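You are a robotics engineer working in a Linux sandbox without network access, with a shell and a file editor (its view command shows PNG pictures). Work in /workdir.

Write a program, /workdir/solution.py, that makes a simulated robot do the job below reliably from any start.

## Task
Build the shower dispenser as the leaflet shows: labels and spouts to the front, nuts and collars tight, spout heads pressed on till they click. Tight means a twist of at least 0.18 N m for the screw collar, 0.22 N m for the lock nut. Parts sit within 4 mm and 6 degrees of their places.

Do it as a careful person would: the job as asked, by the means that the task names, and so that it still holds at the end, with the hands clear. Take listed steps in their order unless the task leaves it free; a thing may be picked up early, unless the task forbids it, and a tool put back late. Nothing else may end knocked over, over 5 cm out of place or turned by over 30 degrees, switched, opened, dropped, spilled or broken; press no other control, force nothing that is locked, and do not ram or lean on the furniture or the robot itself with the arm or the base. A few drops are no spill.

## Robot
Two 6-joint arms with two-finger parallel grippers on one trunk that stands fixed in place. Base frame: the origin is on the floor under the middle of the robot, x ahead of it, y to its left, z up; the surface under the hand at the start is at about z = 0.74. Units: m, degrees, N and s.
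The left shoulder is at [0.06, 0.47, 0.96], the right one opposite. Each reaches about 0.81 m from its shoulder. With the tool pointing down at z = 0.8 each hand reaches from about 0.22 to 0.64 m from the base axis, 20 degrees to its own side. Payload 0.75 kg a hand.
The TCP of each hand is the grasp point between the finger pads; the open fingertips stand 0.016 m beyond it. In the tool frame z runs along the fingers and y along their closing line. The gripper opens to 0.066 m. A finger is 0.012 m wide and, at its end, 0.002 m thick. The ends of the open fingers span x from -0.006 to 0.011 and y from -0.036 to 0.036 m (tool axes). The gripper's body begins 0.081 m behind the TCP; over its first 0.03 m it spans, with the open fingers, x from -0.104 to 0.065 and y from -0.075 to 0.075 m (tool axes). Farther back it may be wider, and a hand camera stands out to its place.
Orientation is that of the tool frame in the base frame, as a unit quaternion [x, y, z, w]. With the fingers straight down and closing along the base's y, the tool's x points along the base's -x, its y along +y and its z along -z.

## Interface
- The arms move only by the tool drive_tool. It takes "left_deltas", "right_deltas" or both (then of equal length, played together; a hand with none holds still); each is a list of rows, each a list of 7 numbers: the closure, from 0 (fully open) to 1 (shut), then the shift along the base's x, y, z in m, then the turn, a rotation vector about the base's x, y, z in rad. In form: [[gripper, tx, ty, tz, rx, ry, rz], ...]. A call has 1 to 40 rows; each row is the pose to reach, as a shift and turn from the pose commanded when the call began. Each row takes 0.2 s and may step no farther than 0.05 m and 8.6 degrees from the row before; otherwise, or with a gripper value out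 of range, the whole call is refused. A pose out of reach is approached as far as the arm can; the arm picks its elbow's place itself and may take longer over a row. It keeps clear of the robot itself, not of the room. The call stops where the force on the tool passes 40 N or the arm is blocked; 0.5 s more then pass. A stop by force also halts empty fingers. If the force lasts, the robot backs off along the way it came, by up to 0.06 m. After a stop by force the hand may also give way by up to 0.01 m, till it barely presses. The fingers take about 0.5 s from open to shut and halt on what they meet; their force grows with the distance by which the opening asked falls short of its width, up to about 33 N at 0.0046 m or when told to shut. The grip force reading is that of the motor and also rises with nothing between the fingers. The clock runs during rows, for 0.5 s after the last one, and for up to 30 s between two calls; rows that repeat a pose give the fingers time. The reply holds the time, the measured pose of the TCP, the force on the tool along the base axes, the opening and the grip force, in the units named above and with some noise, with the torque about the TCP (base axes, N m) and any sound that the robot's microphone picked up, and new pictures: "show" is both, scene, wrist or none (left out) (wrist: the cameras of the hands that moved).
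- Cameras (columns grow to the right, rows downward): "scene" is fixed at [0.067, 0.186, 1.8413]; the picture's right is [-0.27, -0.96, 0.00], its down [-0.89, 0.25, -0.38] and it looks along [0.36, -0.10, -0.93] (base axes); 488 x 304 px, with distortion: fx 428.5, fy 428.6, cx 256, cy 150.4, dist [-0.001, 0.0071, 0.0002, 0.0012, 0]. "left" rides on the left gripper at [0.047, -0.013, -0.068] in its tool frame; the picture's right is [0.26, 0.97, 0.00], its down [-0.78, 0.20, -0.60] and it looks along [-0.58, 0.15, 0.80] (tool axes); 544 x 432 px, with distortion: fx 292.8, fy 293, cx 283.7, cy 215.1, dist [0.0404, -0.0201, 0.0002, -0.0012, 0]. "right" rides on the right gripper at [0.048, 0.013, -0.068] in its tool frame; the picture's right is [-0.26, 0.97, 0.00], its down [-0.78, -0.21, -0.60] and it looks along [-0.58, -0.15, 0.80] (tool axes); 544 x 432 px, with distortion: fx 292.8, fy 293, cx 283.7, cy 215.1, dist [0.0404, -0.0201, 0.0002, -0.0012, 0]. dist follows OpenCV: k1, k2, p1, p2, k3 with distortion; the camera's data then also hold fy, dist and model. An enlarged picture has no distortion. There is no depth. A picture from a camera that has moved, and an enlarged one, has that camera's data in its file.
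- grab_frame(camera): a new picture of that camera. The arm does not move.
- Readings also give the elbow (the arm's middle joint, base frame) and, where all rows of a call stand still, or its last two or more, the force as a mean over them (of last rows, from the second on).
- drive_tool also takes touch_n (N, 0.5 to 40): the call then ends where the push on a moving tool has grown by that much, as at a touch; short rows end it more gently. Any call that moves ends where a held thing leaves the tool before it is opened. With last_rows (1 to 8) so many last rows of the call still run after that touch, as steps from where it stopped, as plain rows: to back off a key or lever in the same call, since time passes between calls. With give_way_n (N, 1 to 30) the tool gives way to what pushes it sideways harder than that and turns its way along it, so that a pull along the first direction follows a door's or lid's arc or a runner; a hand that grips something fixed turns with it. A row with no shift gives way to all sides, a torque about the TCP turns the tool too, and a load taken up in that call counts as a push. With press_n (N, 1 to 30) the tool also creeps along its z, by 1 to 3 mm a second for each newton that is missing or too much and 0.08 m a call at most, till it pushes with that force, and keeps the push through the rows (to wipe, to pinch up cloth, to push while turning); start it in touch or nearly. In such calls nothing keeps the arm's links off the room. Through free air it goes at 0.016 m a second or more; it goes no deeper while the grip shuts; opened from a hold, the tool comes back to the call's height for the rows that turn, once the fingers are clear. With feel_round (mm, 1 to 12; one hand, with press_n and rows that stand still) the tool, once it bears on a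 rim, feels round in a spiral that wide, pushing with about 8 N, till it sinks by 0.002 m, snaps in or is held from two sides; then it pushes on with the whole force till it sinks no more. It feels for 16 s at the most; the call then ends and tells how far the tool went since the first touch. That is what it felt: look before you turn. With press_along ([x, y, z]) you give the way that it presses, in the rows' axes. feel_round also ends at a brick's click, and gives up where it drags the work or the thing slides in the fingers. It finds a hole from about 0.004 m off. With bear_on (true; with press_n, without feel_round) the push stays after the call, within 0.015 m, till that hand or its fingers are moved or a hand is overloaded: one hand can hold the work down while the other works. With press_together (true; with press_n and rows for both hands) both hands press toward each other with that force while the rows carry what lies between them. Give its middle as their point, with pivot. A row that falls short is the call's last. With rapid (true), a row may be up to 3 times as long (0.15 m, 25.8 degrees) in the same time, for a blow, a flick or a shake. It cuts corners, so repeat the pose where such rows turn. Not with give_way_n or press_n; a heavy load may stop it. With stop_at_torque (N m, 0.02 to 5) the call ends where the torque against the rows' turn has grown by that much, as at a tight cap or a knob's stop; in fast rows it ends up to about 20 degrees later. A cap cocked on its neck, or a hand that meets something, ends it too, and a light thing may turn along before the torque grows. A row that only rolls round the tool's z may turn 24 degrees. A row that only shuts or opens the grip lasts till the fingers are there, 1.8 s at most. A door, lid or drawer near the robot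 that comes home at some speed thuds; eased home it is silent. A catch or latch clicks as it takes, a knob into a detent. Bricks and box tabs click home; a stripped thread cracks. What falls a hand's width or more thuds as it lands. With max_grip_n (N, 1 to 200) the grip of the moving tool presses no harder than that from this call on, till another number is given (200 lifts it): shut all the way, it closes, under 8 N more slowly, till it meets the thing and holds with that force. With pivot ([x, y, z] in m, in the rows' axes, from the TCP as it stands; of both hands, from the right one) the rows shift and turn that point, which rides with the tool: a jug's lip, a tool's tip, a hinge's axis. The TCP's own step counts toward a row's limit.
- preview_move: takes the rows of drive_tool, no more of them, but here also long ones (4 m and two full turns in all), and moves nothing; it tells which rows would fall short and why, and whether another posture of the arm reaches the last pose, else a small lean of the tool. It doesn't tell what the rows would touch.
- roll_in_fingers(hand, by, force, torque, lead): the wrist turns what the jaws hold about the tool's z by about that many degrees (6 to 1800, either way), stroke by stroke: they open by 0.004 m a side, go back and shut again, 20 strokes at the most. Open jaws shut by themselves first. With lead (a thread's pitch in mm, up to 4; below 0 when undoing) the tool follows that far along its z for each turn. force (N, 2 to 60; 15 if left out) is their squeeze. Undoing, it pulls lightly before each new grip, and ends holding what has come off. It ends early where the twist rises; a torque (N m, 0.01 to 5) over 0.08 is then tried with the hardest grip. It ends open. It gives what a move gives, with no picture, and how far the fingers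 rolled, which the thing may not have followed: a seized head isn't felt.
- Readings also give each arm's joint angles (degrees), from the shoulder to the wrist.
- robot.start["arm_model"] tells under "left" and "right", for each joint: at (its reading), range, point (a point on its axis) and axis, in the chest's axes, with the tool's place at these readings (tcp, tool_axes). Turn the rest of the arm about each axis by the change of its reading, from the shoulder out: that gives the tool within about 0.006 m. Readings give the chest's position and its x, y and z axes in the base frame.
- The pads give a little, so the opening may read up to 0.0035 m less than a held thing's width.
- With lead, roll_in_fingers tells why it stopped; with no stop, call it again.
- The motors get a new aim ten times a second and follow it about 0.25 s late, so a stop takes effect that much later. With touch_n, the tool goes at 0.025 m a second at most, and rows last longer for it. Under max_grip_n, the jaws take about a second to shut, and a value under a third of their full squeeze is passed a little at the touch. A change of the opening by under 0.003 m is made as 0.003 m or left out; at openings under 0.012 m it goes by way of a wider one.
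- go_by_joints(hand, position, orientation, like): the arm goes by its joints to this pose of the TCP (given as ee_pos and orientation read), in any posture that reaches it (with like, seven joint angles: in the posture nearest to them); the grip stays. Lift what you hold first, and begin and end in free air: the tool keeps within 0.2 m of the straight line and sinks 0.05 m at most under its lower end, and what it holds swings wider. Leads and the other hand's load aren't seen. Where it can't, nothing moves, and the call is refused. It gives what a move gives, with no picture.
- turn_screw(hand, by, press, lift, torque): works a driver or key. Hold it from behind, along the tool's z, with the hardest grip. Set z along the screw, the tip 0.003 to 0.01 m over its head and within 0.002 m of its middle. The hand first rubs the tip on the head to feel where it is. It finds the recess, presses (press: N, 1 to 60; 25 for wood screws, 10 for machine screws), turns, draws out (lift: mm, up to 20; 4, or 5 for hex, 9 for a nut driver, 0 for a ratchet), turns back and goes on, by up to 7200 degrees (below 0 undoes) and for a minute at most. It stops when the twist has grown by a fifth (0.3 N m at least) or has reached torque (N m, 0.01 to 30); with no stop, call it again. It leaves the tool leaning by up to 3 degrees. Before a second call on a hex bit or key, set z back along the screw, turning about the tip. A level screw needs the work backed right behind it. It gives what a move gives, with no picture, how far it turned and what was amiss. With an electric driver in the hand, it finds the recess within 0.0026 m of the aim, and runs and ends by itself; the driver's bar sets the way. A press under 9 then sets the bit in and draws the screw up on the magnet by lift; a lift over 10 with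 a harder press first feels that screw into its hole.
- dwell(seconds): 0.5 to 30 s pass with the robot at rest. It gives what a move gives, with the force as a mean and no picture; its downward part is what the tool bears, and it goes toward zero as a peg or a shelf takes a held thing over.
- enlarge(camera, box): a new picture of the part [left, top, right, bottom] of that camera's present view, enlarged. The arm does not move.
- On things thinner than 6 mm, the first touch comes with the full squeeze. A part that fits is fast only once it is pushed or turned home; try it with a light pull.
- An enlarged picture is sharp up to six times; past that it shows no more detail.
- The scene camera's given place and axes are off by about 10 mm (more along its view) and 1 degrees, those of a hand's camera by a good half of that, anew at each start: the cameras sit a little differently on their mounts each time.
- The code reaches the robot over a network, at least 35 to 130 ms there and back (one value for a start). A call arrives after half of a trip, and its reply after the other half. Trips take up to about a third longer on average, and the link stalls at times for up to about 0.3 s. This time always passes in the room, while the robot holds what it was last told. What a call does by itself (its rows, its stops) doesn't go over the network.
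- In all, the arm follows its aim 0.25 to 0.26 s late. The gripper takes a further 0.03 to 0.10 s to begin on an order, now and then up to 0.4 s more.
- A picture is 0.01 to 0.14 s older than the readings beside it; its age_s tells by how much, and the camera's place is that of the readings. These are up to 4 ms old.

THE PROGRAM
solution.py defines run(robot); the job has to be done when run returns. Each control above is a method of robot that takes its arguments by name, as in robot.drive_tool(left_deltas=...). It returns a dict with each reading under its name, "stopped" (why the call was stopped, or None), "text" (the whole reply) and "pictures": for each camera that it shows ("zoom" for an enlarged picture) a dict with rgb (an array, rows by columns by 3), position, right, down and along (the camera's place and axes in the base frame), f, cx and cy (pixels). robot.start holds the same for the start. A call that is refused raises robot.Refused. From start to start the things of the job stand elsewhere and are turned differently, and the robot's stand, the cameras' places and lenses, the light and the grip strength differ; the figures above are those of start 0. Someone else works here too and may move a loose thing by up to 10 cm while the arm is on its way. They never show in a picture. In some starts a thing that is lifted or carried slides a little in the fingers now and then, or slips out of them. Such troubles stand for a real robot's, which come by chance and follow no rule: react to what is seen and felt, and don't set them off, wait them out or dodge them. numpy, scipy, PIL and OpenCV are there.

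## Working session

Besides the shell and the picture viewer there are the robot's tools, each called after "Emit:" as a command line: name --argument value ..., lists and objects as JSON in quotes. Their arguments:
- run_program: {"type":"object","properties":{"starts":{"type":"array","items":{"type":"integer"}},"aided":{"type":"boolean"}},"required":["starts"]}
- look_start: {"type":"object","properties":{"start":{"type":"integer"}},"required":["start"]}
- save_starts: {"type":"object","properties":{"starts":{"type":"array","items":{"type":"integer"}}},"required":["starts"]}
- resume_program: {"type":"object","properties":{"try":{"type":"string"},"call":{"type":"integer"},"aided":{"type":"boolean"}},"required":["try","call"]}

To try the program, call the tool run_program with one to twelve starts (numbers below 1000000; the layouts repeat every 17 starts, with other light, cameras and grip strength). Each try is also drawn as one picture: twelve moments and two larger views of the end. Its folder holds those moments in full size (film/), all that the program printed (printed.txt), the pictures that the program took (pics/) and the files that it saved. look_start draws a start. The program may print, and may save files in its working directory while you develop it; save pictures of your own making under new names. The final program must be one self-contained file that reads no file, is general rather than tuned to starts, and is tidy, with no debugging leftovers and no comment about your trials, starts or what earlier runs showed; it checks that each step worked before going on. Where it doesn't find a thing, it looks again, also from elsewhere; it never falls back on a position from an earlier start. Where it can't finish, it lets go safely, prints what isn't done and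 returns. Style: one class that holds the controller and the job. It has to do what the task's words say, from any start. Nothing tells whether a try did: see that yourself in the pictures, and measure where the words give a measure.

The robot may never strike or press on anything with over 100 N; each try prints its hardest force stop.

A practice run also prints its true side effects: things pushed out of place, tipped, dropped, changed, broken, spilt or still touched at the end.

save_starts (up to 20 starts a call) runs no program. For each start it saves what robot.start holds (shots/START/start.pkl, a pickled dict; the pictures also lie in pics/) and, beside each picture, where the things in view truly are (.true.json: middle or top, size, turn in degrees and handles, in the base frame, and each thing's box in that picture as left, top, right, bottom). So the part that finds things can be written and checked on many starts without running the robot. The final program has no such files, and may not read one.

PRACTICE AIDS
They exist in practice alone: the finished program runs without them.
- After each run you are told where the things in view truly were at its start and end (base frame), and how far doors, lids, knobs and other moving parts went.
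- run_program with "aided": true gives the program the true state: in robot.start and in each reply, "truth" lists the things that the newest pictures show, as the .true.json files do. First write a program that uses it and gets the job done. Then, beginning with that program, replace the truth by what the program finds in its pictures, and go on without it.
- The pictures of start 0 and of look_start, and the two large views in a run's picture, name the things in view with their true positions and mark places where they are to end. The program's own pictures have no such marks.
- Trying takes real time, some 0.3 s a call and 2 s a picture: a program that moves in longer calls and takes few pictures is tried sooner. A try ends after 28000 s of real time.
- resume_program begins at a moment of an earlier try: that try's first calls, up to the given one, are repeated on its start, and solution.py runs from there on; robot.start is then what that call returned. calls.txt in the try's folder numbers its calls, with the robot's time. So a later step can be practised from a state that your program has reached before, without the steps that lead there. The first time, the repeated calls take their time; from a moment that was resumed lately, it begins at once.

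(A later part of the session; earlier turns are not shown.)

```bash
cd /workdir && cat src/e_arm.py src/f_parts.py src/f_room.py
```

```text
# ---------------------------------------------------------------- the arms

UPPER_ARM, FOREARM, ELBOW_OFFSET, TOOL_LENGTH = 0.3, 0.3, 0.05955, 0.1997
SIDE = {"left": 1, "right": -1}
JOINT_LOW = np.array([-170, -100, 16, -170, -100, -170]) * DEG
JOINT_HIGH = np.array([170, 66, 172, 170, 121, 170]) * DEG
JOINT_PLAY = np.array([[0.28, 0.22, 0.15, 0.1, 0.08, 0.15], [0, 0.06, 0.055, 0, 0, 0]]) * DEG
JOINT_SAG = np.array([[0, 0.21, 0, 0, 0, 0], [0, 0.13, 0.13, 0.5, 0.4, 0]]) * DEG
STIFFNESS = np.array([200, 200, 200, 60, 60, 60])
SINKING_FRICTION = np.array([1.0, 0.8])
LEARNING = np.array([0.3, 0.35, 0.3, 0.2, 0.25, 0.15])
ERROR_SPREAD = np.r_[[3 * DEG] * 6, np.array([0.01, 0.2, 0.3, 0.7, 0.7, 0.01]) * DEG, [0.4 * MM] * 3, [0.3 * DEG] * 3]


def other_hand(hand):
    return HANDS[1 - HANDS.index(hand)]


def shoulder_of(hand):
    return np.array([0.06, SIDE[hand] * 0.47, 0.96])


def chain(hand, joints):
    """The elbow, the wrist, the tool's pose and the six joint axes."""
    s = -SIDE[hand]
    upper = turn_z(s * joints[0]) @ turn_y(joints[1])
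    fore = upper @ turn_y(joints[2])
    rolled = fore @ turn_z(s * joints[3])
    tool = rolled @ turn_y(joints[4]) @ turn_z(s * joints[5])
    elbow = shoulder_of(hand) + upper @ (ELBOW_OFFSET, 0, UPPER_ARM)
    wrist = elbow + FOREARM * fore[:, 2]
    axes = np.array([s * UP, upper[:, 1], upper[:, 1], s * fore[:, 2], rolled[:, 1], s * tool[:, 2]])
    return elbow, wrist, frame(wrist + TOOL_LENGTH * tool[:, 2], tool), axes


def forward(hand, joints):
    return chain(hand, joints)[2]


def backward(hand, pose, like=None):
    """The joint angles for a pose, elbow up; None where the wrist cannot get there."""
    s = -SIDE[hand]
    wrist = pose[:3, 3] - TOOL_LENGTH * pose[:3, 2] - shoulder_of(hand)
    upper, lean = np.hypot(UPPER_ARM, ELBOW_OFFSET), np.arctan2(ELBOW_OFFSET, UPPER_ARM)
    cosine = (wrist @ wrist - upper ** 2 - FOREARM ** 2) / (2 * upper * FOREARM)
    if abs(cosine) > 1:
        return None
    bend, azimuth = np.arccos(cosine), np.arctan2(wrist[1], wrist[0])
    lift = (np.arctan2(np.hypot(*wrist[:2]), wrist[2])
            - np.arctan2(FOREARM * np.sin(bend), upper + FOREARM * np.cos(bend)))
    rest = (turn_z(azimuth) @ turn_y(lift + bend)).T @ pose[:3, :3]
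    joints = np.array([s * azimuth, lift - lean, bend + lean, s * np.arctan2(rest[1, 2], rest[0, 2]),
                       np.arccos(np.clip(rest[2, 2], -1, 1)), s * np.arctan2(rest[2, 1], -rest[2, 0])])
    if like is not None:
        joints[5] = like[5] + wrap(joints[5] - like[5])
    return joints


def jacobian(hand, joints, point=None):
    """How a point on the tool shifts and turns with each joint, in the base's axes."""
    elbow, wrist, tool, axes = chain(hand, joints)
    pivots = np.array([shoulder_of(hand)] * 2 + [elbow] + [wrist] * 3)
    return np.r_[np.cross(axes, (tool[:3, 3] if point is None else point) - pivots).T, axes.T]


def weight_torques(hand, joints):
    """Roughly what the arm's own weight asks of each joint, in N m."""
    elbow, wrist, tool, axes = chain(hand, joints)
    pivots = np.array([shoulder_of(hand)] * 2 + [elbow] + [wrist] * 3)
    levers = 0.9 * (apply(tool, (-0.012, 0, -0.115)) - pivots)
    levers[:3] += 0.8 * ((elbow + wrist) / 2 - pivots[:3])
    levers[:2] += 0.8 * (elbow - pivots[:2]) / 2
    return 9.81 * (levers[:, 0] * axes[:, 1] - levers[:, 1] * axes[:, 0])


def slackness(hand, joints):
    """How far each joint sags below its aim, and by how much friction lets it stop short."""
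    weight = weight_torques(hand, joints)
    return JOINT_SAG[0] + JOINT_SAG[1] * weight, JOINT_PLAY[0] + JOINT_PLAY[1] * abs(weight)


def joint_errors(hand, joints, errors):
    """How far the true joints stand from their readings: fixed offsets and bending under weight."""
    return errors[:6] + errors[6:12] * weight_torques(hand, joints)


def within_limits(joints):
    return joints is not None and bool(np.all((joints > JOINT_LOW) & (joints < JOINT_HIGH))) and joints[4] > 12 * DEG


def read_joints(reply, hand):
    """The six joint angles, refined by the tool's place, which is read more finely."""
    angles = np.array(reply[hand + "_joint angles"]) * DEG
    joints = np.r_[angles[:2], angles[3:]]
    slopes = np.r_[jacobian(hand, joints)[:3] / (0.1 * MM), np.eye(6) / (0.03 * DEG)]
    misses = np.r_[reply[hand + "_ee_pos"] - forward(hand, joints)[:3, 3], np.zeros(6)] / (0.1 * MM)
    return joints + np.linalg.lstsq(slopes, misses, rcond=None)[0]


def tool_axes(yaw=0.0, lean=0.0, toward=0.0):
    """The tool pointing down, turned by yaw, then leaned so that its tip swings toward an azimuth."""
    return turn(lean * np.array([np.sin(toward), -np.cos(toward), 0])) @ turn_z(yaw) @ np.diag([-1.0, 1, -1])


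def joint_path(hand, start, end, step=0.034, count=1):
    """Joint angles along the way from start to end, near enough to each other to be rows."""
    poses = [forward(hand, start + (end - start) * share) for share in np.linspace(0, 1, 9)]
    gaps = np.array([gap(*pair) for pair in zip(poses, poses[1:])])
    shift, swing = (8 * np.linalg.norm(part, axis=1).max() for part in (gaps[:, :3], gaps[:, 3:]))
    count = int(np.ceil(max(count, shift / step, swing / (3.2 * step))))
    return [start + (end - start) * (index + 1) / count for index in range(count)]
# ---------------------------------------------------------------- the parts, in millimetres
# Every part stands on z = 0 with its front toward -x.

POCKETS = (72, 0, -72)
POSTS = (132, -132)
LEANS = (-40, -25, -12, 0, 10, 20, 30, 40, 50, 60, 70)


def base_pieces():
    pieces = rect(-112, 38, -152, 152, 6) + rect(-112, 38, -152, 152, 0.5) + box(-112, 38, -152, 152, 0, 6)
    pieces += rect(-50, 34, -110, 110, 36) + box(-50, -25, -110, 110, 0, 36) + box(25, 34, -110, 110, 0, 36)
    pieces += rect(-104.5, -55.7, -101.5, 101.5, 12) + rect(-104.5, -55.7, -101.5, 101.5, 6)
    pieces += box(-111, -104.5, -109.5, 109.5, 0, 12) + box(-55.7, -50, -109.5, 109.5, 0, 12)
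    for s in (-1, 1):
        pieces += line((-111, s * 109.5, 12), (-50, s * 109.5, 12)) + box(-111, -50, s * 101.5, s * 109.5, 0, 12)
        pieces += box(-25, 25, s * 25, s * 47, 0, 36) + box(-25, 25, s * 97, s * 110, 0, 36)
        pieces += ring(3.5, 7.5, -95.2, s * 135) + ring(3.5, 7.5, -45.2, s * 135)
        pieces += drum(6.9, 6, 112.3, 0, s * 132) + drum(2.6, 112.3, 125.3, 0, s * 132)
    for y in POCKETS:
        pieces += rect(-24.9, 24.9, y - 24.9, y + 24.9, 36) + rect(-24.9, 24.9, y - 24.9, y + 24.9, 6.5)
        pieces += rect(-45, -39, y - 21.4, y + 21.4, 36)
    return pieces


def pan_pieces():
    pieces = rect(-23, 23, -100, 100, 18, 4) + rect(-20.5, 20.5, -97.5, 97.5, 18, 3) + rect(-23, 23, -100, 100, 0.5, 4)
    for s in (-1, 1):
        pieces += box(s * 20.5, s * 23, -100, 100, 0, 18) + box(-23, 23, s * 97.5, s * 100, 0, 18)
    return pieces + box(-23, 23, -100, 100, 0, 2)


def grid_pieces():
    pieces = rect(-17.5, 17.5, -94, 94, 10) + box(-17.5, 17.5, -94, 94, 0, 10)
    pieces += rect(-2, 2, -19, 19, 28) + box(-2, 2, -19, 19, 0, 28)
    for s in (-1, 1):
        pieces += line((0, s * 19, 11), (0, s * 19, 27))
        for y in np.arange(-5, 6) * 15.4:
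            pieces += line((-6, y + s * 1.95, 10), (6, y + s * 1.95, 10))
    return pieces


def sign_pieces():
    pieces = rect(-2.4, 2.4, -20.5, 20.5, 34) + rect(-2.4, 2.4, -20.5, 20.5, 0) + box(-2.4, 2.4, -20.5, 20.5, 0, 34)
    for x, y in itertools.product((-2.4, 2.4), (-20.5, 20.5)):
        pieces += line((x, y, 0), (x, y, 34))
    return pieces


def flask_pieces():
    pieces = ring(12.8, 131) + ring(9.5, 131) + flank(12.8, 105, 131) + rod(12.8, 0, 131)
    pieces += rect(-23.8, 23.8, -23.8, 23.8, 1, 5) + rect(-21.7, 21.7, -21.7, 21.7, 102, 4)
    pieces += box(-24, 24, -19, 19, 0, 101) + box(-19, 19, -24, 24, 0, 101)
    for x, y in itertools.product((-19, 19), repeat=2):
        pieces += flank(5, 3, 99, x, y) + rod(5, 0, 101, x, y)
    return pieces


def yoke_pieces():
    pieces = rect(-24, 24, -148, 148, 4, 3) + box(-24, 24, -148, 148, 0, 4)
    for y in POCKETS:
        pieces += ring(15.1, 4, 0, y)
    return pieces + ring(4, 4, 0, POSTS[0]) + ring(4, 4, 0, POSTS[1])


def nut_pieces():
    return ring(13.2, 17.5) + ring(3.3, 17.5) + flank(13.7, 7, 16) + rod(13.7, 6, 17) + rod(7, 0, 6)


def pump_pieces():
    pieces = drum(4, 134.5, 152) + drum(7, 121.5, 134.5) + drum(12.9, 118.6, 121.5)
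    return pieces + flank(8, 100, 118) + rod(8, 90, 118) + flank(2.4, 1, 70) + rod(2.4, 0, 90)


def collar_pieces():
    return ring(16.5, 18.3) + ring(7.6, 18.3) + flank(17, 1, 16) + ring(17, 0.3) + rod(17, 0, 17.5)


def head_pieces():
    pieces = ring(13.5, 19) + rod(13.5, 15, 19) + ring(11.4, 0.3) + flank(11.4, 0, 9) + rod(11.4, 0, 19)
    for y, z in itertools.product((-4.85, 4.85), (13.4, 18.6)):
        pieces += line((-14, y, z), (-46, y, z))
    return pieces + line((-46, -4, 18.6), (-46, 4, 18.6)) + box(-46, 0, -4.85, 4.85, 13.4, 18.6)


def leaflet_pieces():
    pieces = line((0, -210, 0), (0, 210, 0)) + box(0, 100, -210, 210, 0, 301)
    return pieces + line((0, -210, 0), (0, -210, 301)) + line((0, 210, 0), (0, 210, 301))


def grip(point, width, azimuths=range(0, 360, 15), depth=9, cost=0.0, least_lean=-90):
    """A way to hold a part: a point of it that goes round with the tool's azimuth, and its place on the pads."""
    return SimpleNamespace(point=np.array(point) * MM, width=width * MM, azimuths=azimuths, cost=cost,
                           leans=[lean for lean in LEANS if lean >= least_lean], pads=np.array([3, 0, depth]) * MM)


def thread(turns, tight):
    """The turns from a thread's start down to its seat, and the twist that is tight."""
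    return SimpleNamespace(turns=turns, enough=tight + 0.06, aim=tight + 0.13)


def patch(tint, points):
    """Points of a part, all at one height, that have this tint."""
    return [(np.array(tint), np.array(points) * MM)]


def round_patch(tint, radius, z):
    return patch(tint, [turn_z(angle * DEG) @ (radius, 0, z) for angle in range(0, 360, 60)])


def kind(name, pieces, spacing, period, patches, grips=(), screwed=None, stance=np.eye(4), depth=0):
    """A sort of part; period is the turn, in degrees, after which it looks and fits the same.

    It is laid out in a stance over the table, standing in its rack by a depth.
    """
    return SimpleNamespace(name=name, shape=sample_shape(pieces, spacing), period=period, patches=patches, grips=grips,
                           thread=screwed, stance=stance, depth=depth * MM)


# A tint is the logarithm of red, green and blue against the table's.
GREY, WHITE, DARK, HOLE, BRASS = (0, 0, 0), (0.4, 0.4, 0.4), (-0.62, -0.6, -0.52), (-1, -1, -1), (0.11, -0.12, -1.1)
PRODUCTS = {"shampoo": ((0.02, -0.48, -1.38), (0.34, -0.1, -0.72)),
            "conditioner": ((-1.2, -0.33, -0.32), (-0.64, 0.04, 0.06)),
            "body wash": ((-0.47, -0.78, -0.16), (-0.04, -0.32, 0.2))}

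ACROSS, ALONG = (90, 270), (0, 180)
BASE = sample_shape(base_pieces(), 4)
LEAFLET = kind("leaflet", leaflet_pieces(), 8, 70, patch(WHITE, [(0, y, 3) for y in range(-205, 206, 41)])
               + patch(DARK, [(0, y, 40) for y in (-185, -150, -115, -70, -30)]),
               stance=frame((0, 0, 6 * MM), turn_y(30 * DEG)))
PAN = kind("drip pan", pan_pieces(), 4, 180, patch(WHITE, [(0, y, 10) for y in range(-80, 81, 40)]),
           [grip((0, y, 15), 2.5, ACROSS, depth=10) for y in (-21.75, 21.75)])
GRID = kind("drip grid", grid_pieces(), 3, 180, [], [grip((0, 0, 22), 4, ACROSS)])
SIGNS = [kind(product + " sign", sign_pieces(), 1.5, 180, patch(tints[1], [(0, y, 33) for y in range(-18, 19, 6)]),
              [grip((0, 0, 26), 4.8, ACROSS), grip((0, 0, 26), 41, ALONG, cost=0.5)], None, frame(4 * MM * UP), 10)
         for product, tints in PRODUCTS.items()]
FLASKS = [kind(product + " flask", flask_pieces(), 3, 360, round_patch(tints[0], 17, 102) + round_patch(tints[0], 11, 131),
               [grip((0, 0, 119), 25.6)]) for product, tints in PRODUCTS.items()]
YOKE = kind("locking yoke", yoke_pieces(), 4, 180, [], [grip((0, 0, 2), 48, ACROSS, depth=11)], None, frame(12 * MM * UP))
NUT = kind("lock nut", nut_pieces(), 1.5, 15, round_patch(BRASS, 8, 17.5), [grip((0, 0, 12), 27.4)], thread(5.5, 0.22))
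PUMP = kind("pump insert", pump_pieces(), 1.5, 15, round_patch(WHITE, 9, 121.5) + round_patch(WHITE, 2, 150),
            [grip((0, 0, 131), 14, depth=11, least_lean=10)], None, frame(8 * MM * UP), 119)
COLLAR = kind("screw collar", collar_pieces(), 1.5, 15, round_patch(GREY, 12, 18) + round_patch(HOLE, 2, 18),
              [grip((0, 0, 12), 34)], thread(2.1, 0.18))
HEAD = kind("spout head", head_pieces(), 1.5, 360, round_patch(DARK, 7, 19) + patch(DARK, [(-25, 0, 19), (-40, 0, 19)]),
            [grip((0, 0, 15), 27)])
SIGN_RACK = sample_shape(box(-15.5, 15.5, -112, 112, 0, 14), 4)
PUMP_RACK = sample_shape(box(-24, 24, -90, 90, 123, 126.6) + box(-30, 30, -90, 90, 0, 6)
                         + box(-24, 24, -90, -84, 0, 126) + box(-24, 24, 84, 90, 0, 126), 4)
YOKE_RESTS = sample_shape(box(-34, 34, -120, -85, 0, 12) + box(-34, 34, 85, 120, 0, 12), 4)
TABLE_TOP = sample_shape(box(-500, 1500, -1500, 1500, -100, 0), 4)
TABLE_LOAD = sample_shape(box(170, 1500, -1500, 1500, 0, 165), 4)
NEAR_LOAD = sample_shape(rod(130, 0, 135), 4)
BACKDROP = sample_shape(box(0, 200, -350, 350, 0, 310), 4)
PLATFORM = sample_shape(box(-200, 170, -620, 620, 30, 93) + rod(60, 0, 900) + rod(90, 93, 270, 60, 470)
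                        + rod(90, 93, 270, 60, -470), 4)


def thing(name, shape, pose, sort=None):
    """Something in the room; a part also has a sort, and a depth to which it stands in something."""
    return SimpleNamespace(name=name, shape=shape, pose=pose, sort=sort, depth=0.0, home=False, faces=np.zeros(4))


def berth(pose, depth=0.0, rise=0.0):
    """A place that a part enters from above by a depth, of which the last rise is screwed or pressed."""
    return SimpleNamespace(pose=pose, depth=depth, rise=rise)


def grasp_pose(way, azimuth, lean):
    """The tool's pose in the part's frame; a lean above zero puts the camera on the lower side."""
    axes = tool_axes(azimuth * DEG, lean * DEG, azimuth * DEG)
    return frame(turn_z(azimuth * DEG) @ way.point - axes @ way.pads, axes)


def gape(way, slack):
    """The opening that leaves this slack beside a grip."""
    return float(np.clip(way.width + 2 * slack, 0.014, FULL_OPENING))


WIDE_SLACK, NARROW_SLACK = 8 * MM, 4 * MM
HOVER, STAND_OFF = 12 * MM, 70 * MM
RELAY_COST = 5
# ---------------------------------------------------------------- keeping clear

def capsule(start, end, first, last=None):
    """Balls (x, y, z, radius), in metres, along a stretch given in millimetres."""
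    start, end = np.r_[start, first], np.r_[end, first if last is None else last]
    balls, share = [], 0.0
    while share < 1:
        balls.append(start + share * (end - start))
        share += max(3, 1.1 * balls[-1][3]) / max(norm((end - start)[:3]), 1)
    return np.array(balls + [end]) * MM


FINGER_BALLS = np.r_[capsule((8.5, 1, 15), (18, 15, -42), 1, 13), capsule((0.5, 1, 15), (-17, 15, -48), 1, 13),
                     capsule((4.5, 1, 15), (0, 15, -45), 1, 13), capsule((-10, 17, -62), (10, 17, -62), 15)]
BODY_BALLS = np.r_[capsule((-9, -62, -85), (-9, 62, -85), 21), capsule((9, -62, -85), (9, 62, -85), 21),
                   capsule((-14, 0, -108), (-52, 0, -122), 32, 19), capsule((-92, 0, -114), (-76, 0, -121), 32),
                   capsule((51, -12, -83), (51, 12, -83), 18), capsule((0, 0, -145), (0, 0, -200), 45)]


def arm_balls(hand, joints, opening):
    """Balls that cover the fingers, the gripper and the forearm at these true joint angles."""
    elbow, wrist, tool, _ = chain(hand, joints)
    finger = FINGER_BALLS + (0, opening / 2, 0, 0)
    balls = np.r_[finger, finger * (1, -1, 1, 1), BODY_BALLS]
    balls[:, :3] = apply(tool, balls[:, :3])
    return np.r_[balls, np.c_[np.linspace(wrist, elbow, 8), np.full(8, 0.045)]]


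def shape_balls(shape, pose):
    """Small balls over a part's outline."""
    points = np.r_[shape.points[::2], shape.flanks[::4, :3]]
    return np.c_[apply(pose, points), np.r_[np.zeros(len(shape.points[::2])), shape.flanks[::4, 3]]]


def distances(shape, points):
    """How far points in the shape's frame lie outside its solids."""
    boxes, rods, points = shape.boxes, shape.rods, points[:, None]
    beyond = np.maximum(boxes[:, 0] - points, points - boxes[:, 1])
    radial = np.linalg.norm(points[..., :2] - rods[:, :2], axis=-1) - rods[:, 2]
    axial = np.maximum(rods[:, 3] - points[..., 2], points[..., 2] - rods[:, 4])
    beyond = np.concatenate([beyond, np.stack([radial, axial, np.full_like(axial, -1)], -1)], 1)
    return (np.linalg.norm(np.maximum(beyond, 0), axis=-1) + np.minimum(beyond.max(-1), 0)).min(1)


def clearances(balls, things, enough=0.025):
    """The room between each ball and the nearest of the things, up to enough."""
    room = np.full(len(balls), enough)
    for one in things:
        local = (balls[:, :3] - one.pose[:3, 3]) @ one.pose[:3, :3]
        near = np.maximum(one.shape.low - local, local - one.shape.high).max(1) < balls[:, 3] + enough
        if near.any():
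            room[near] = np.minimum(room[near], distances(one.shape, local[near]) - balls[near, 3])
    return room


def crowding(balls, things):
    """A cost that grows as the balls near the things; endless where they touch."""
    room = clearances(balls, things, 0.012)
    if room.min() < 0:
        return np.inf
    return float(np.clip(balls[:, 3] / 0.02, 0.05, 1) @ (1 - room / 0.012) ** 2)


def strain(joints):
    """A cost that grows as the elbow or the wrist straightens and as joints near their limits."""
    if joints is None or joints[2] < 25 * DEG:
        return np.inf
    spare = np.minimum(joints - JOINT_LOW, JOINT_HIGH - joints).min() / DEG
    return sum(max(0.0, short) ** 2 for short in ((50 - joints[2] / DEG) / 16, (35 - joints[4] / DEG) / 15,
                                                  (18 - spare) / 12))
```

```bash
cd /workdir && cat src/g_find.py src/h_ctrl.py
```

```text
# ---------------------------------------------------------------- finding things on the table

CELL = 2 * MM


def level_grid(middle, half, cell):
    """The places of a grid on the table: rows run along x, columns along y."""
    axes = [centre + np.arange(-round(size / cell), round(size / cell) + 1) * cell for centre, size in zip(middle, half)]
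    return np.stack(np.meshgrid(*axes, indexing="ij"), -1)


def from_above(view, grid, height, blur=0.7):
    """The picture's colours laid on a level grid, and where the picture shows that grid."""
    pixels = pixels_of(view, np.concatenate([grid, np.full_like(grid[..., :1], height)], -1))
    return colours(view, pixels, blur), shows(view, pixels)


def rough_base(view):
    """The score and pose of the best match for the base's dark outline."""
    cell = 3 * MM
    grid = level_grid((0.48, 0), (0.33, 0.55), cell)
    picture, seen = from_above(view, grid, TABLE + 0.01)
    if seen.sum() < 500:
        return 0.0, None
    grey = picture.mean(2)
    dark = np.clip((0.7 - grey / np.percentile(grey[seen], 65)) / 0.2, 0, 1)
    votes = np.where(seen, 2 * dark - 1, 0).astype(np.float32)
    around = level_grid((0, 0), (0.2, 0.2), cell) / MM
    matches = []
    for yaw in np.arange(-24, 25, 3) * DEG:
        x, y = np.moveaxis(around @ turn_z(yaw)[:2, :2], -1, 0)
        inside = (abs(x + 37) < 74) & (abs(y) < 151)
        beside = ~inside & (x > -127) & (x < 37) & (abs(y) < 170)
        scores = cv2.filter2D(votes, -1, inside / inside.sum() - 0.6 * beside / beside.sum(), borderType=0)
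        matches.append((float(scores.max()), *grid.reshape(-1, 2)[scores.argmax()], yaw))
    score, x, y, yaw = max(matches)
    return score, flat(x, y, yaw)


def shadows(things, grid, height, eye):
    """Where on a level grid the things stand, or hide it from the eye."""
    mask = np.zeros(grid.shape[:2], np.uint8)
    for corners in (apply(one.pose, hull) for one in things for hull in one.shape.hulls):
        if corners[:, 2].max() > max(height - 8 * MM, TABLE + 1 * MM):
            stretch = (eye[2] - height) / (eye[2] - np.clip(corners[:, 2:], height, eye[2] - 0.02))
            cells = (eye[:2] + (corners[:, :2] - eye[:2]) * stretch - grid[0, 0]) / CELL
            cv2.fillConvexPoly(mask, cv2.convexHull(np.round(cells[:, ::-1]).astype(np.int32)), 1)
    return mask > 0


def tints_of(view, rgb):
    return np.log((rgb + 6) / (view.white + 6))


def fuse_level(views, things, grid, height):
    """Edge directions (as doubled angles), tints and coverage at one height, from all views together."""
    total = np.zeros(grid.shape[:2], np.float32)
    edges, tints = total.astype(np.complex64), np.dstack([total] * 3)
    for view in views:
        eye = view.camera[:3, 3]
        weight = np.minimum(0.3 * (eye[2] - height) / ((eye[2] - height) ** 2 + ((grid - eye[:2]) ** 2).sum(2)), 1) ** 4
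        rows, columns = (np.flatnonzero(weight.max(axis) > 0.03) for axis in (1, 0))
        if min(len(rows), len(columns)) < 3 or eye[2] < height + 0.03:
            continue
        part = np.s_[rows[0]:rows[-1] + 1, columns[0]:columns[-1] + 1]
        picture, seen = from_above(view, grid[part], height)
        weight = weight[part] * cv2.erode(np.uint8(seen & ~shadows(things, grid[part], height, eye)), None)
        picture = tints_of(view, picture)
        slope = ((cv2.Scharr(picture, -1, 0, 1) + 1j * cv2.Scharr(picture, -1, 1, 0)) ** 2).mean(2)
        edges[part] += weight * slope / (abs(slope) + 0.64)
        tints[part] += weight[..., None] * picture
        total[part] += weight
    return edges / (total + 0.02), tints / (total[..., None] + 1e-6), total / (total + 0.02)


def likeness(tints, tint):
    """From 0 to 1; the brightness may differ more than the hue."""
    miss = tints - tint
    return np.exp(-miss.mean(-1) ** 2 / 0.18 - miss.var(-1) / 0.025)


def summed_at(field, points, gains):
    """For each place of a grid, the weighted sum of a field at these offsets from it."""
    cells = np.round(points[:, :2] / CELL).astype(int)
    pad, total = abs(cells).max(), np.zeros(field.shape, np.float32)
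    padded = np.pad(field.astype(np.float32), pad)
    for (row, column), gain in zip(cells + pad, gains):
        total = cv2.scaleAdd(padded[row:row + total.shape[0], column:column + total.shape[1]], gain, total)
    return total


def likely_poses(views, things, grid, sort, stance, count):
    """The best scores and poses of a part in this stance, by its level edges and its tints."""
    points, ways = apply(stance, sort.shape.points), sort.shape.ways @ stance[:3, :3].T
    level = np.flatnonzero(abs(unit(ways)[:, 2]) < 0.1)
    level = level[::1 + len(level) // 130]
    points, angles = points[level], np.arctan2(ways[level, 1], ways[level, 0])
    layers, patches = [], []
    for step in set(np.round(points[:, 2] / (3 * MM))):
        own = np.round(points[:, 2] / (3 * MM)) == step
        edges = fuse_level(views, things, grid, TABLE + points[own, 2].mean())[0]
        layers += [(cv2.GaussianBlur(part, (0, 0), 0.6), own, wave) for part, wave in ((edges.real, np.cos), (edges.imag, np.sin))]
    for tint, spots in sort.patches:
        spots = apply(stance, spots)
        _, tints, cover = fuse_level(views, things, grid, TABLE + spots[:, 2].mean())
        patches.append((likeness(tints, tint) * cover, spots))
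    best, yaws = np.zeros(grid.shape[:2]), np.zeros(grid.shape[:2])
    for yaw in np.arange(-sort.period / 2 * DEG, sort.period / 2 * DEG, 2 * CELL / np.hypot(*points[:, :2].T).max()):
        score = sum(summed_at(field, points[own] @ turn_z(yaw).T, -wave(2 * (angles[own] + yaw)) / len(points))
                    for field, own, wave in layers)
        for field, spots in patches:
            score *= summed_at(field, spots @ turn_z(yaw).T, np.full(len(spots), 1 / len(spots))) ** (0.5 / len(patches))
        yaws[score > best] = yaw
        best = np.maximum(best, score)
    found = []
    for _ in range(count):
        cell = np.unravel_index(best.argmax(), best.shape)
        found.append((best[cell], flat(*grid[cell], yaws[cell]) @ stance))
        best[np.linalg.norm(grid - grid[cell], axis=2) < 0.024] = 0
    return found


def best_views(views, things, part, count):
    """The views that show most of a part, and from nearest."""
    def worth(view):
        points, eye = apply(part.pose, part.shape.points[::3]), view.camera[:3, 3]
        seen = shows(view, pixels_of(view, points)) & ~hidden_among(things, points, eye)
        return seen.mean() / norm(points.mean(0) - eye) ** 2

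    return sorted(views, key=worth, reverse=True)[:count]


def hidden_among(things, points, eye):
    backs = [(one.shape, inverse(one.pose)) for one in things]
    return np.any([hidden_by(shape, apply(back, points), apply(back, eye)) for shape, back in backs], 0)


def label_signs(view, things, flask):
    """What a picture says for (above zero) or against each face of a flask being paler where the label goes."""
    eye, signs = view.camera[:3, 3], np.zeros(4)
    hue = flask.sort.patches[0][0] - flask.sort.patches[0][0].mean()
    spots = np.array([[(-24.5, y, z) for y in range(-12, 13, 4) for z in heights]
                      for heights in (range(59, 88, 7), range(24, 45, 5))]) * MM
    for face in range(4):
        pose = flask.pose @ frame(axes=turn_z(face * np.pi / 2))
        points = apply(pose, spots)
        slant, pixels = unit(points[0, 0] - eye) @ pose[:3, 0], pixels_of(view, points)
        seen = shows(view, pixels) & ~hidden_among(things, points.reshape(-1, 3), eye).reshape(2, -1)
        if slant > 0.2 and seen.sum(1).min() > 8:
            strength = tints_of(view, colours(view, pixels)) @ hue / (hue @ hue)
            upper, lower = (np.median(each[own]) for each, own in zip(strength, seen))
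            signs[face] = slant * seen.mean() * np.clip(lower, 0, 1) * np.clip((lower - upper - 0.35) / 0.2, -1, 1)
    return signs
# ---------------------------------------------------------------- the controller and the job

class Setback(Exception):
    """A step did not work out."""


class DispenserJob:
    """Drives the two arms, keeps track of where things are, and builds the dispenser."""

    def __init__(self, robot):
        self.robot = robot
        self.reply, self.joints, self.sounds = None, {}, []
        self.loads = {hand: None for hand in HANDS}
        self.note(robot.start)
        self.aims = {hand: self.joints[hand] - slackness(hand, self.joints[hand])[0] for hand in HANDS}
        self.closures = {hand: 0.0 for hand in HANDS}
        self.errors = {hand: np.zeros(len(ERROR_SPREAD)) for hand in HANDS}
        self.mounts = {}
        for hand in HANDS:
            picture = robot.start["pictures"][hand]
            camera = frame(picture["position"], np.c_[picture["right"], picture["down"], picture["along"]])
            self.mounts[hand] = inverse(forward(hand, self.joints[hand])) @ camera
        self.base = None
        self.sightings, self.whites = [], {}
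        self.things = [thing("table", TABLE_TOP, flat(0, 0)), thing("platform", PLATFORM, flat(0, 0))]
        self.unknown = [thing("anything on the table", TABLE_LOAD, flat(0, 0))]
        self.random = np.random.default_rng(0)

    # ------------------------------------------------------------ where the hands are

    def note(self, reply):
        if "left_ee_pos" in reply:
            self.reply = reply
            self.sounds += [reply["heard"]] if reply.get("heard") else []
            self.joints = {hand: read_joints(reply, hand) for hand in HANDS}
            for hand, load in self.loads.items():
                if load:
                    load.part.pose = self.tool(hand) @ load.hold
        return reply

    def true_joints(self, hand, joints):
        return joints + joint_errors(hand, joints, self.errors[hand])

    def tool(self, hand, joints=None):
        """The tool's true pose at these readings."""
        return forward(hand, self.true_joints(hand, self.joints[hand] if joints is None else joints))

    def opening(self, hand):
        return self.reply[hand + "_gripper_width"]

    def mount(self, hand):
        return self.mounts[hand] @ nudge(self.errors[hand][12:])

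    def joints_for(self, hand, pose, like=None):
        """The readings at which the tool truly has this pose; None if it is out of reach."""
        joints = backward(hand, pose, like)
        if joints is None:
            return None
        joints = joints - joint_errors(hand, joints, self.errors[hand])
        return joints if within_limits(joints) else None

    # ------------------------------------------------------------ moving

    def aims_along(self, hand, path, lead):
        """Aims, a row apart, that lead the joints along a path, each ahead of its joint by the friction's play."""
        aims, last = [self.aims[hand]], self.joints[hand]
        for joints in path:
            sag, play = slackness(hand, joints)
            way, rest = np.where(abs(lead) > 0.2 * DEG, lead, joints - last), joints - sag + lead
            moved = abs(way) > 0.04 * DEG
            aim = np.where(moved, rest + np.sign(way) * play, np.clip(aims[-1], rest - play, rest + play))
            last = np.where(moved, joints, last)
            aims += joint_path(hand, aims[-1], aim, 0.042)
        return aims

    def drive(self, paths, free=True, lead=0.0, **options):
        """Follow paths of joint readings; free says that the hands end up touching nothing."""
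        aims = {hand: self.aims_along(hand, path, lead) for hand, path in paths.items()}
        length = max(len(each) for each in aims.values())
        for first in range(0, length - 1, 40):
            for hand, each in aims.items():
                poses = [forward(hand, aim) for aim in (each + each[-1:] * (length - len(each)))[first:first + 41]]
                options[hand + "_deltas"] = [
                    [self.closures[hand], *(pose - poses[0])[:3, 3].tolist(), *rotvec(pose @ inverse(poses[0])).tolist()]
                    for pose in poses[1:]]
            reply = self.note(self.robot.drive_tool(**options))
            if reply["stopped"]:
                break
        for hand, path in paths.items():
            sag, play = slackness(hand, self.joints[hand])
            aim = aims[hand][-1] + free * LEARNING * (self.joints[hand] - path[-1])
            play = 0 if reply["stopped"] else play + 0.5 * DEG if free else np.pi
            self.aims[hand] = np.clip(aim, self.joints[hand] - sag - play, self.joints[hand] - sag + play)
        return reply

    def push(self, hand):
        """How hard the hand bears down, by what the shoulder and the elbow feel beyond their friction."""
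        joints = self.joints[hand]
        felt = np.r_[self.reply[hand + "_ft_force"], self.reply[hand + "_moment"]]
        torques = felt @ jacobian(hand, joints, chain(hand, joints)[1])
        levers = np.maximum(-jacobian(hand, joints)[2, 1:3], 0.15)
        return float(((-torques[1:3] - SINKING_FRICTION) / levers).max())

    def swing(self, goals, **options):
        """Move one or both hands by their joints to these readings."""
        count = max(len(joint_path(hand, self.joints[hand], goal)) for hand, goal in goals.items())
        return self.drive({hand: joint_path(hand, self.joints[hand], goal, count=count) + [goal]
                           for hand, goal in goals.items()}, **options)

    def set_fingers(self, openings, **options):
        for hand, opening in openings.items():
            self.closures[hand] = float(np.clip(1 - opening / FULL_OPENING, 0, 1))
        return self.drive({hand: [self.joints[hand]] * 3 for hand in openings}, free=False, **options)

    # ------------------------------------------------------------ looking

    def look(self, hand, box=None):
        """A picture from this hand's camera, or an enlarged part of it."""
        if box is None:
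            picture = self.note(self.robot.grab_frame(camera=hand))["pictures"][hand]
        else:
            picture = self.robot.enlarge(camera=hand, box=[int(side) for side in box])["pictures"]["zoom"]
        return self.locate_view(make_view(picture, hand, self.joints[hand], self.opening(hand)))

    def locate_view(self, view):
        view.camera = self.tool(view.hand, view.joints) @ self.mount(view.hand)
        view.white = self.whites.get(view.hand)
        mask_fingers(view, self.mounts[view.hand])
        return view

    def viewpoint(self, hand, point, axes, distance, slope=(-0.02, -0.42)):
        """The pose with these axes from which the camera shows a point at this distance and slope."""
        spot = apply(self.mount(hand), unit(np.r_[slope, 1.0]) * distance)
        return frame(point - axes @ spot, axes)

    def peer(self, spot, hands=HANDS, side=None):
        """A picture of a spot from some free place, as nearly as can be from a side if one is given."""
        goals = []
        for _ in range(4000):
            hand = hands[self.random.integers(len(hands))]
            heading = np.arctan2(*(spot - shoulder_of(hand))[1::-1])
            yaw, lean, toward = self.random.uniform((-110, 0, -50), (110, 50, 50)) * DEG
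            axes = tool_axes(heading + yaw, lean, heading + toward)
            pose = self.viewpoint(hand, spot, axes, self.random.uniform(0.2, 0.42))
            goal, eye = self.joints_for(hand, pose), (pose @ self.mount(hand))[:3, 3]
            if goal is None or goal[2] < 28 * DEG or pose[2, 3] > 1.12 or self.room(hand, goal) < 0.02:
                continue
            if not hidden_among(self.things, (spot + 0.04 * unit(eye - spot))[None], eye)[0]:
                goals.append((0 if side is None else unit(eye - spot) @ side, hand, goal))
            if len(goals) == (1 if side is None else 60):
                break
        if not goals:
            raise Setback("no place to look from")
        _, hand, goal = max(goals, key=lambda each: each[0])
        self.park(other_hand(hand))
        self.travel(hand, goal)
        return self.look(hand)

    # ------------------------------------------------------------ calibration

    def sight_base(self, view, spread, guess=None):
        """Fit the base in a picture; a good fit is kept for the calibration."""
        guess = self.base if guess is None else guess
        eye = view.camera[:3, 3]
        fit = fit_edges([(view, lambda values: visible_edges(BASE, guess @ nudge(values), eye),
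                          lambda values: inverse(view.camera) @ guess @ nudge(values))], spread, 200)
        if fit.share < 0.45 or fit.count < 250:
            return None
        seen = inverse(view.camera) @ guess @ nudge(fit.values)
        covariance = 30 * np.linalg.inv(fit.information) + np.diag(np.r_[[0.2 * MM] * 3, [0.05 * DEG] * 3] ** 2)
        pose = view.camera @ seen
        slopes = np.kron(np.eye(2), pose[:3, :3].T) @ jacobian(view.hand, view.joints, pose[:3, 3])
        covariance += slopes @ slopes.T * (0.1 * DEG) ** 2
        self.sightings.append(SimpleNamespace(hand=view.hand, joints=view.joints, seen=seen,
                                              weights=np.linalg.cholesky(np.linalg.inv(covariance)).T))
        return pose

    def calibrate(self):
        """Find the base's place and the arms' errors that explain all sightings of the base."""
        size = len(ERROR_SPREAD)
        prior = np.r_[np.zeros(3), np.tile(ERROR_SPREAD ** -2.0, 2)]
        for _ in range(6):
            information = np.diag(prior + 1e-6)
            push = -prior * np.r_[np.zeros(3), self.errors["left"], self.errors["right"]]
            for sighting in self.sightings:
                hand, joints = sighting.hand, sighting.joints
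                pose = self.tool(hand, joints) @ self.mount(hand) @ sighting.seen
                local = np.kron(np.eye(2), pose[:3, :3].T)
                by_joint = local @ jacobian(hand, joints + self.errors[hand][:6], pose[:3, 3])
                slopes = np.zeros((6, len(prior)))
                slopes[:, :3] = -local[:, [0, 1, 5]]
                first = 3 + size * HANDS.index(hand)
                slopes[:, first:first + size] = np.c_[by_joint, by_joint * weight_torques(hand, joints),
                                                      carry_over(inverse(sighting.seen))]
                slopes, miss = sighting.weights @ slopes, sighting.weights @ gap(pose, self.base)
                trust = (1 + miss @ miss / 25) ** -0.5
                information += trust * slopes.T @ slopes
                push += trust * miss @ slopes
            step = np.linalg.solve(information, push)
            self.base = flat(*(self.base[:2, 3] + step[:2]), yaw_of(self.base) + step[2])
            for hand, change in zip(HANDS, step[3:].reshape(2, size)):
                self.errors[hand] = self.errors[hand] + change

    def find_mounts(self):
        """Find where the cameras truly sit on the grippers."""
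        self.swing({hand: self.joints_for(hand, frame((0.5, SIDE[hand] * 0.5, 1.08), tool_axes())) for hand in HANDS})
        views = []
        for opening in (0.034, 0.05, FULL_OPENING):
            self.set_fingers({hand: opening for hand in HANDS})
            views += [self.look(hand) for hand in HANDS]
        for hand in HANDS:
            self.mounts[hand], _ = find_mount([view for view in views if view.hand == hand], self.mounts[hand])

    def park_joints(self, hand):
        return self.joints_for(hand, frame((0.3, SIDE[hand] * 0.47, 1.08), tool_axes()))

    def first_sight(self, hand):
        """Look for the base from above the table's middle until a picture shows it well."""
        side = SIDE[hand]
        wide = np.r_[8 * MM, 8 * MM, 12 * MM, 2.5 * DEG, 2.5 * DEG, 2 * DEG]
        spots = [(0.45, 0.0), (0.45, 0.1 * side), (0.5, -0.08 * side), (0.4, 0.2 * side), (0.55, 0.1 * side)]
        if self.base is not None:
            spots.insert(0, apply(self.base, (-0.035, 0, 0))[:2])
        for _ in range(8):
            spot = np.r_[spots.pop(0), TABLE]
            spots.append(spot[:2] + (0.02, 0.03 * side))
            poses = [self.viewpoint(hand, spot, tool_axes(-side * 12 * DEG, lean * DEG, -side * 60 * DEG), 0.38)
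                     for lean in range(0, 60, 5)]
            goals = [self.joints_for(hand, pose) for pose in poses]
            self.swing({hand: next(goal for goal in goals if goal is not None and goal[2] > 30 * DEG)})
            view = self.look(hand)
            score, guess = rough_base(view)
            if score < 0.5:
                continue
            pose = self.sight_base(view, wide, guess) if score > 1.0 else None
            if pose is not None:
                self.base = flat(*pose[:2, 3], yaw_of(pose)) if self.base is None else self.base
                self.calibrate()
                return
            spots.insert(0, apply(guess, (-0.035, 0, 0))[:2])
        raise Setback("the dispenser's base was not found")

    def study_base(self, hand):
        """Look at the base from many postures and learn the arm's errors from it; gives the pictures."""
        views = []
        for _ in range(45):
            view = self.peer(apply(self.base, (-0.03, self.random.uniform(-0.05, 0.1) * SIDE[hand], 0.02)), [hand])
            if self.sight_base(view, np.r_[[4 * MM] * 3, [1 * DEG] * 3]) is not None:
                views.append(view)
                self.calibrate()
            if len(views) == 18:
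                return views
        raise Setback("the %s camera does not see the base well enough" % hand)

    def get_ready(self):
        """Learn the cameras' mounts, the arms' errors and the base's place; gives pictures taken on the way."""
        self.find_mounts()
        views = []
        for hand in HANDS:
            self.first_sight(hand)
            self.unknown[1:] = [thing("anything behind the base", BACKDROP, self.base @ frame((0.07, 0, 0), turn_y(30 * DEG)))]
            views += self.study_base(hand)[::2]
            self.park(hand)
        self.things.append(thing("base", BASE, self.base))
        return [self.locate_view(view) for view in views]
```

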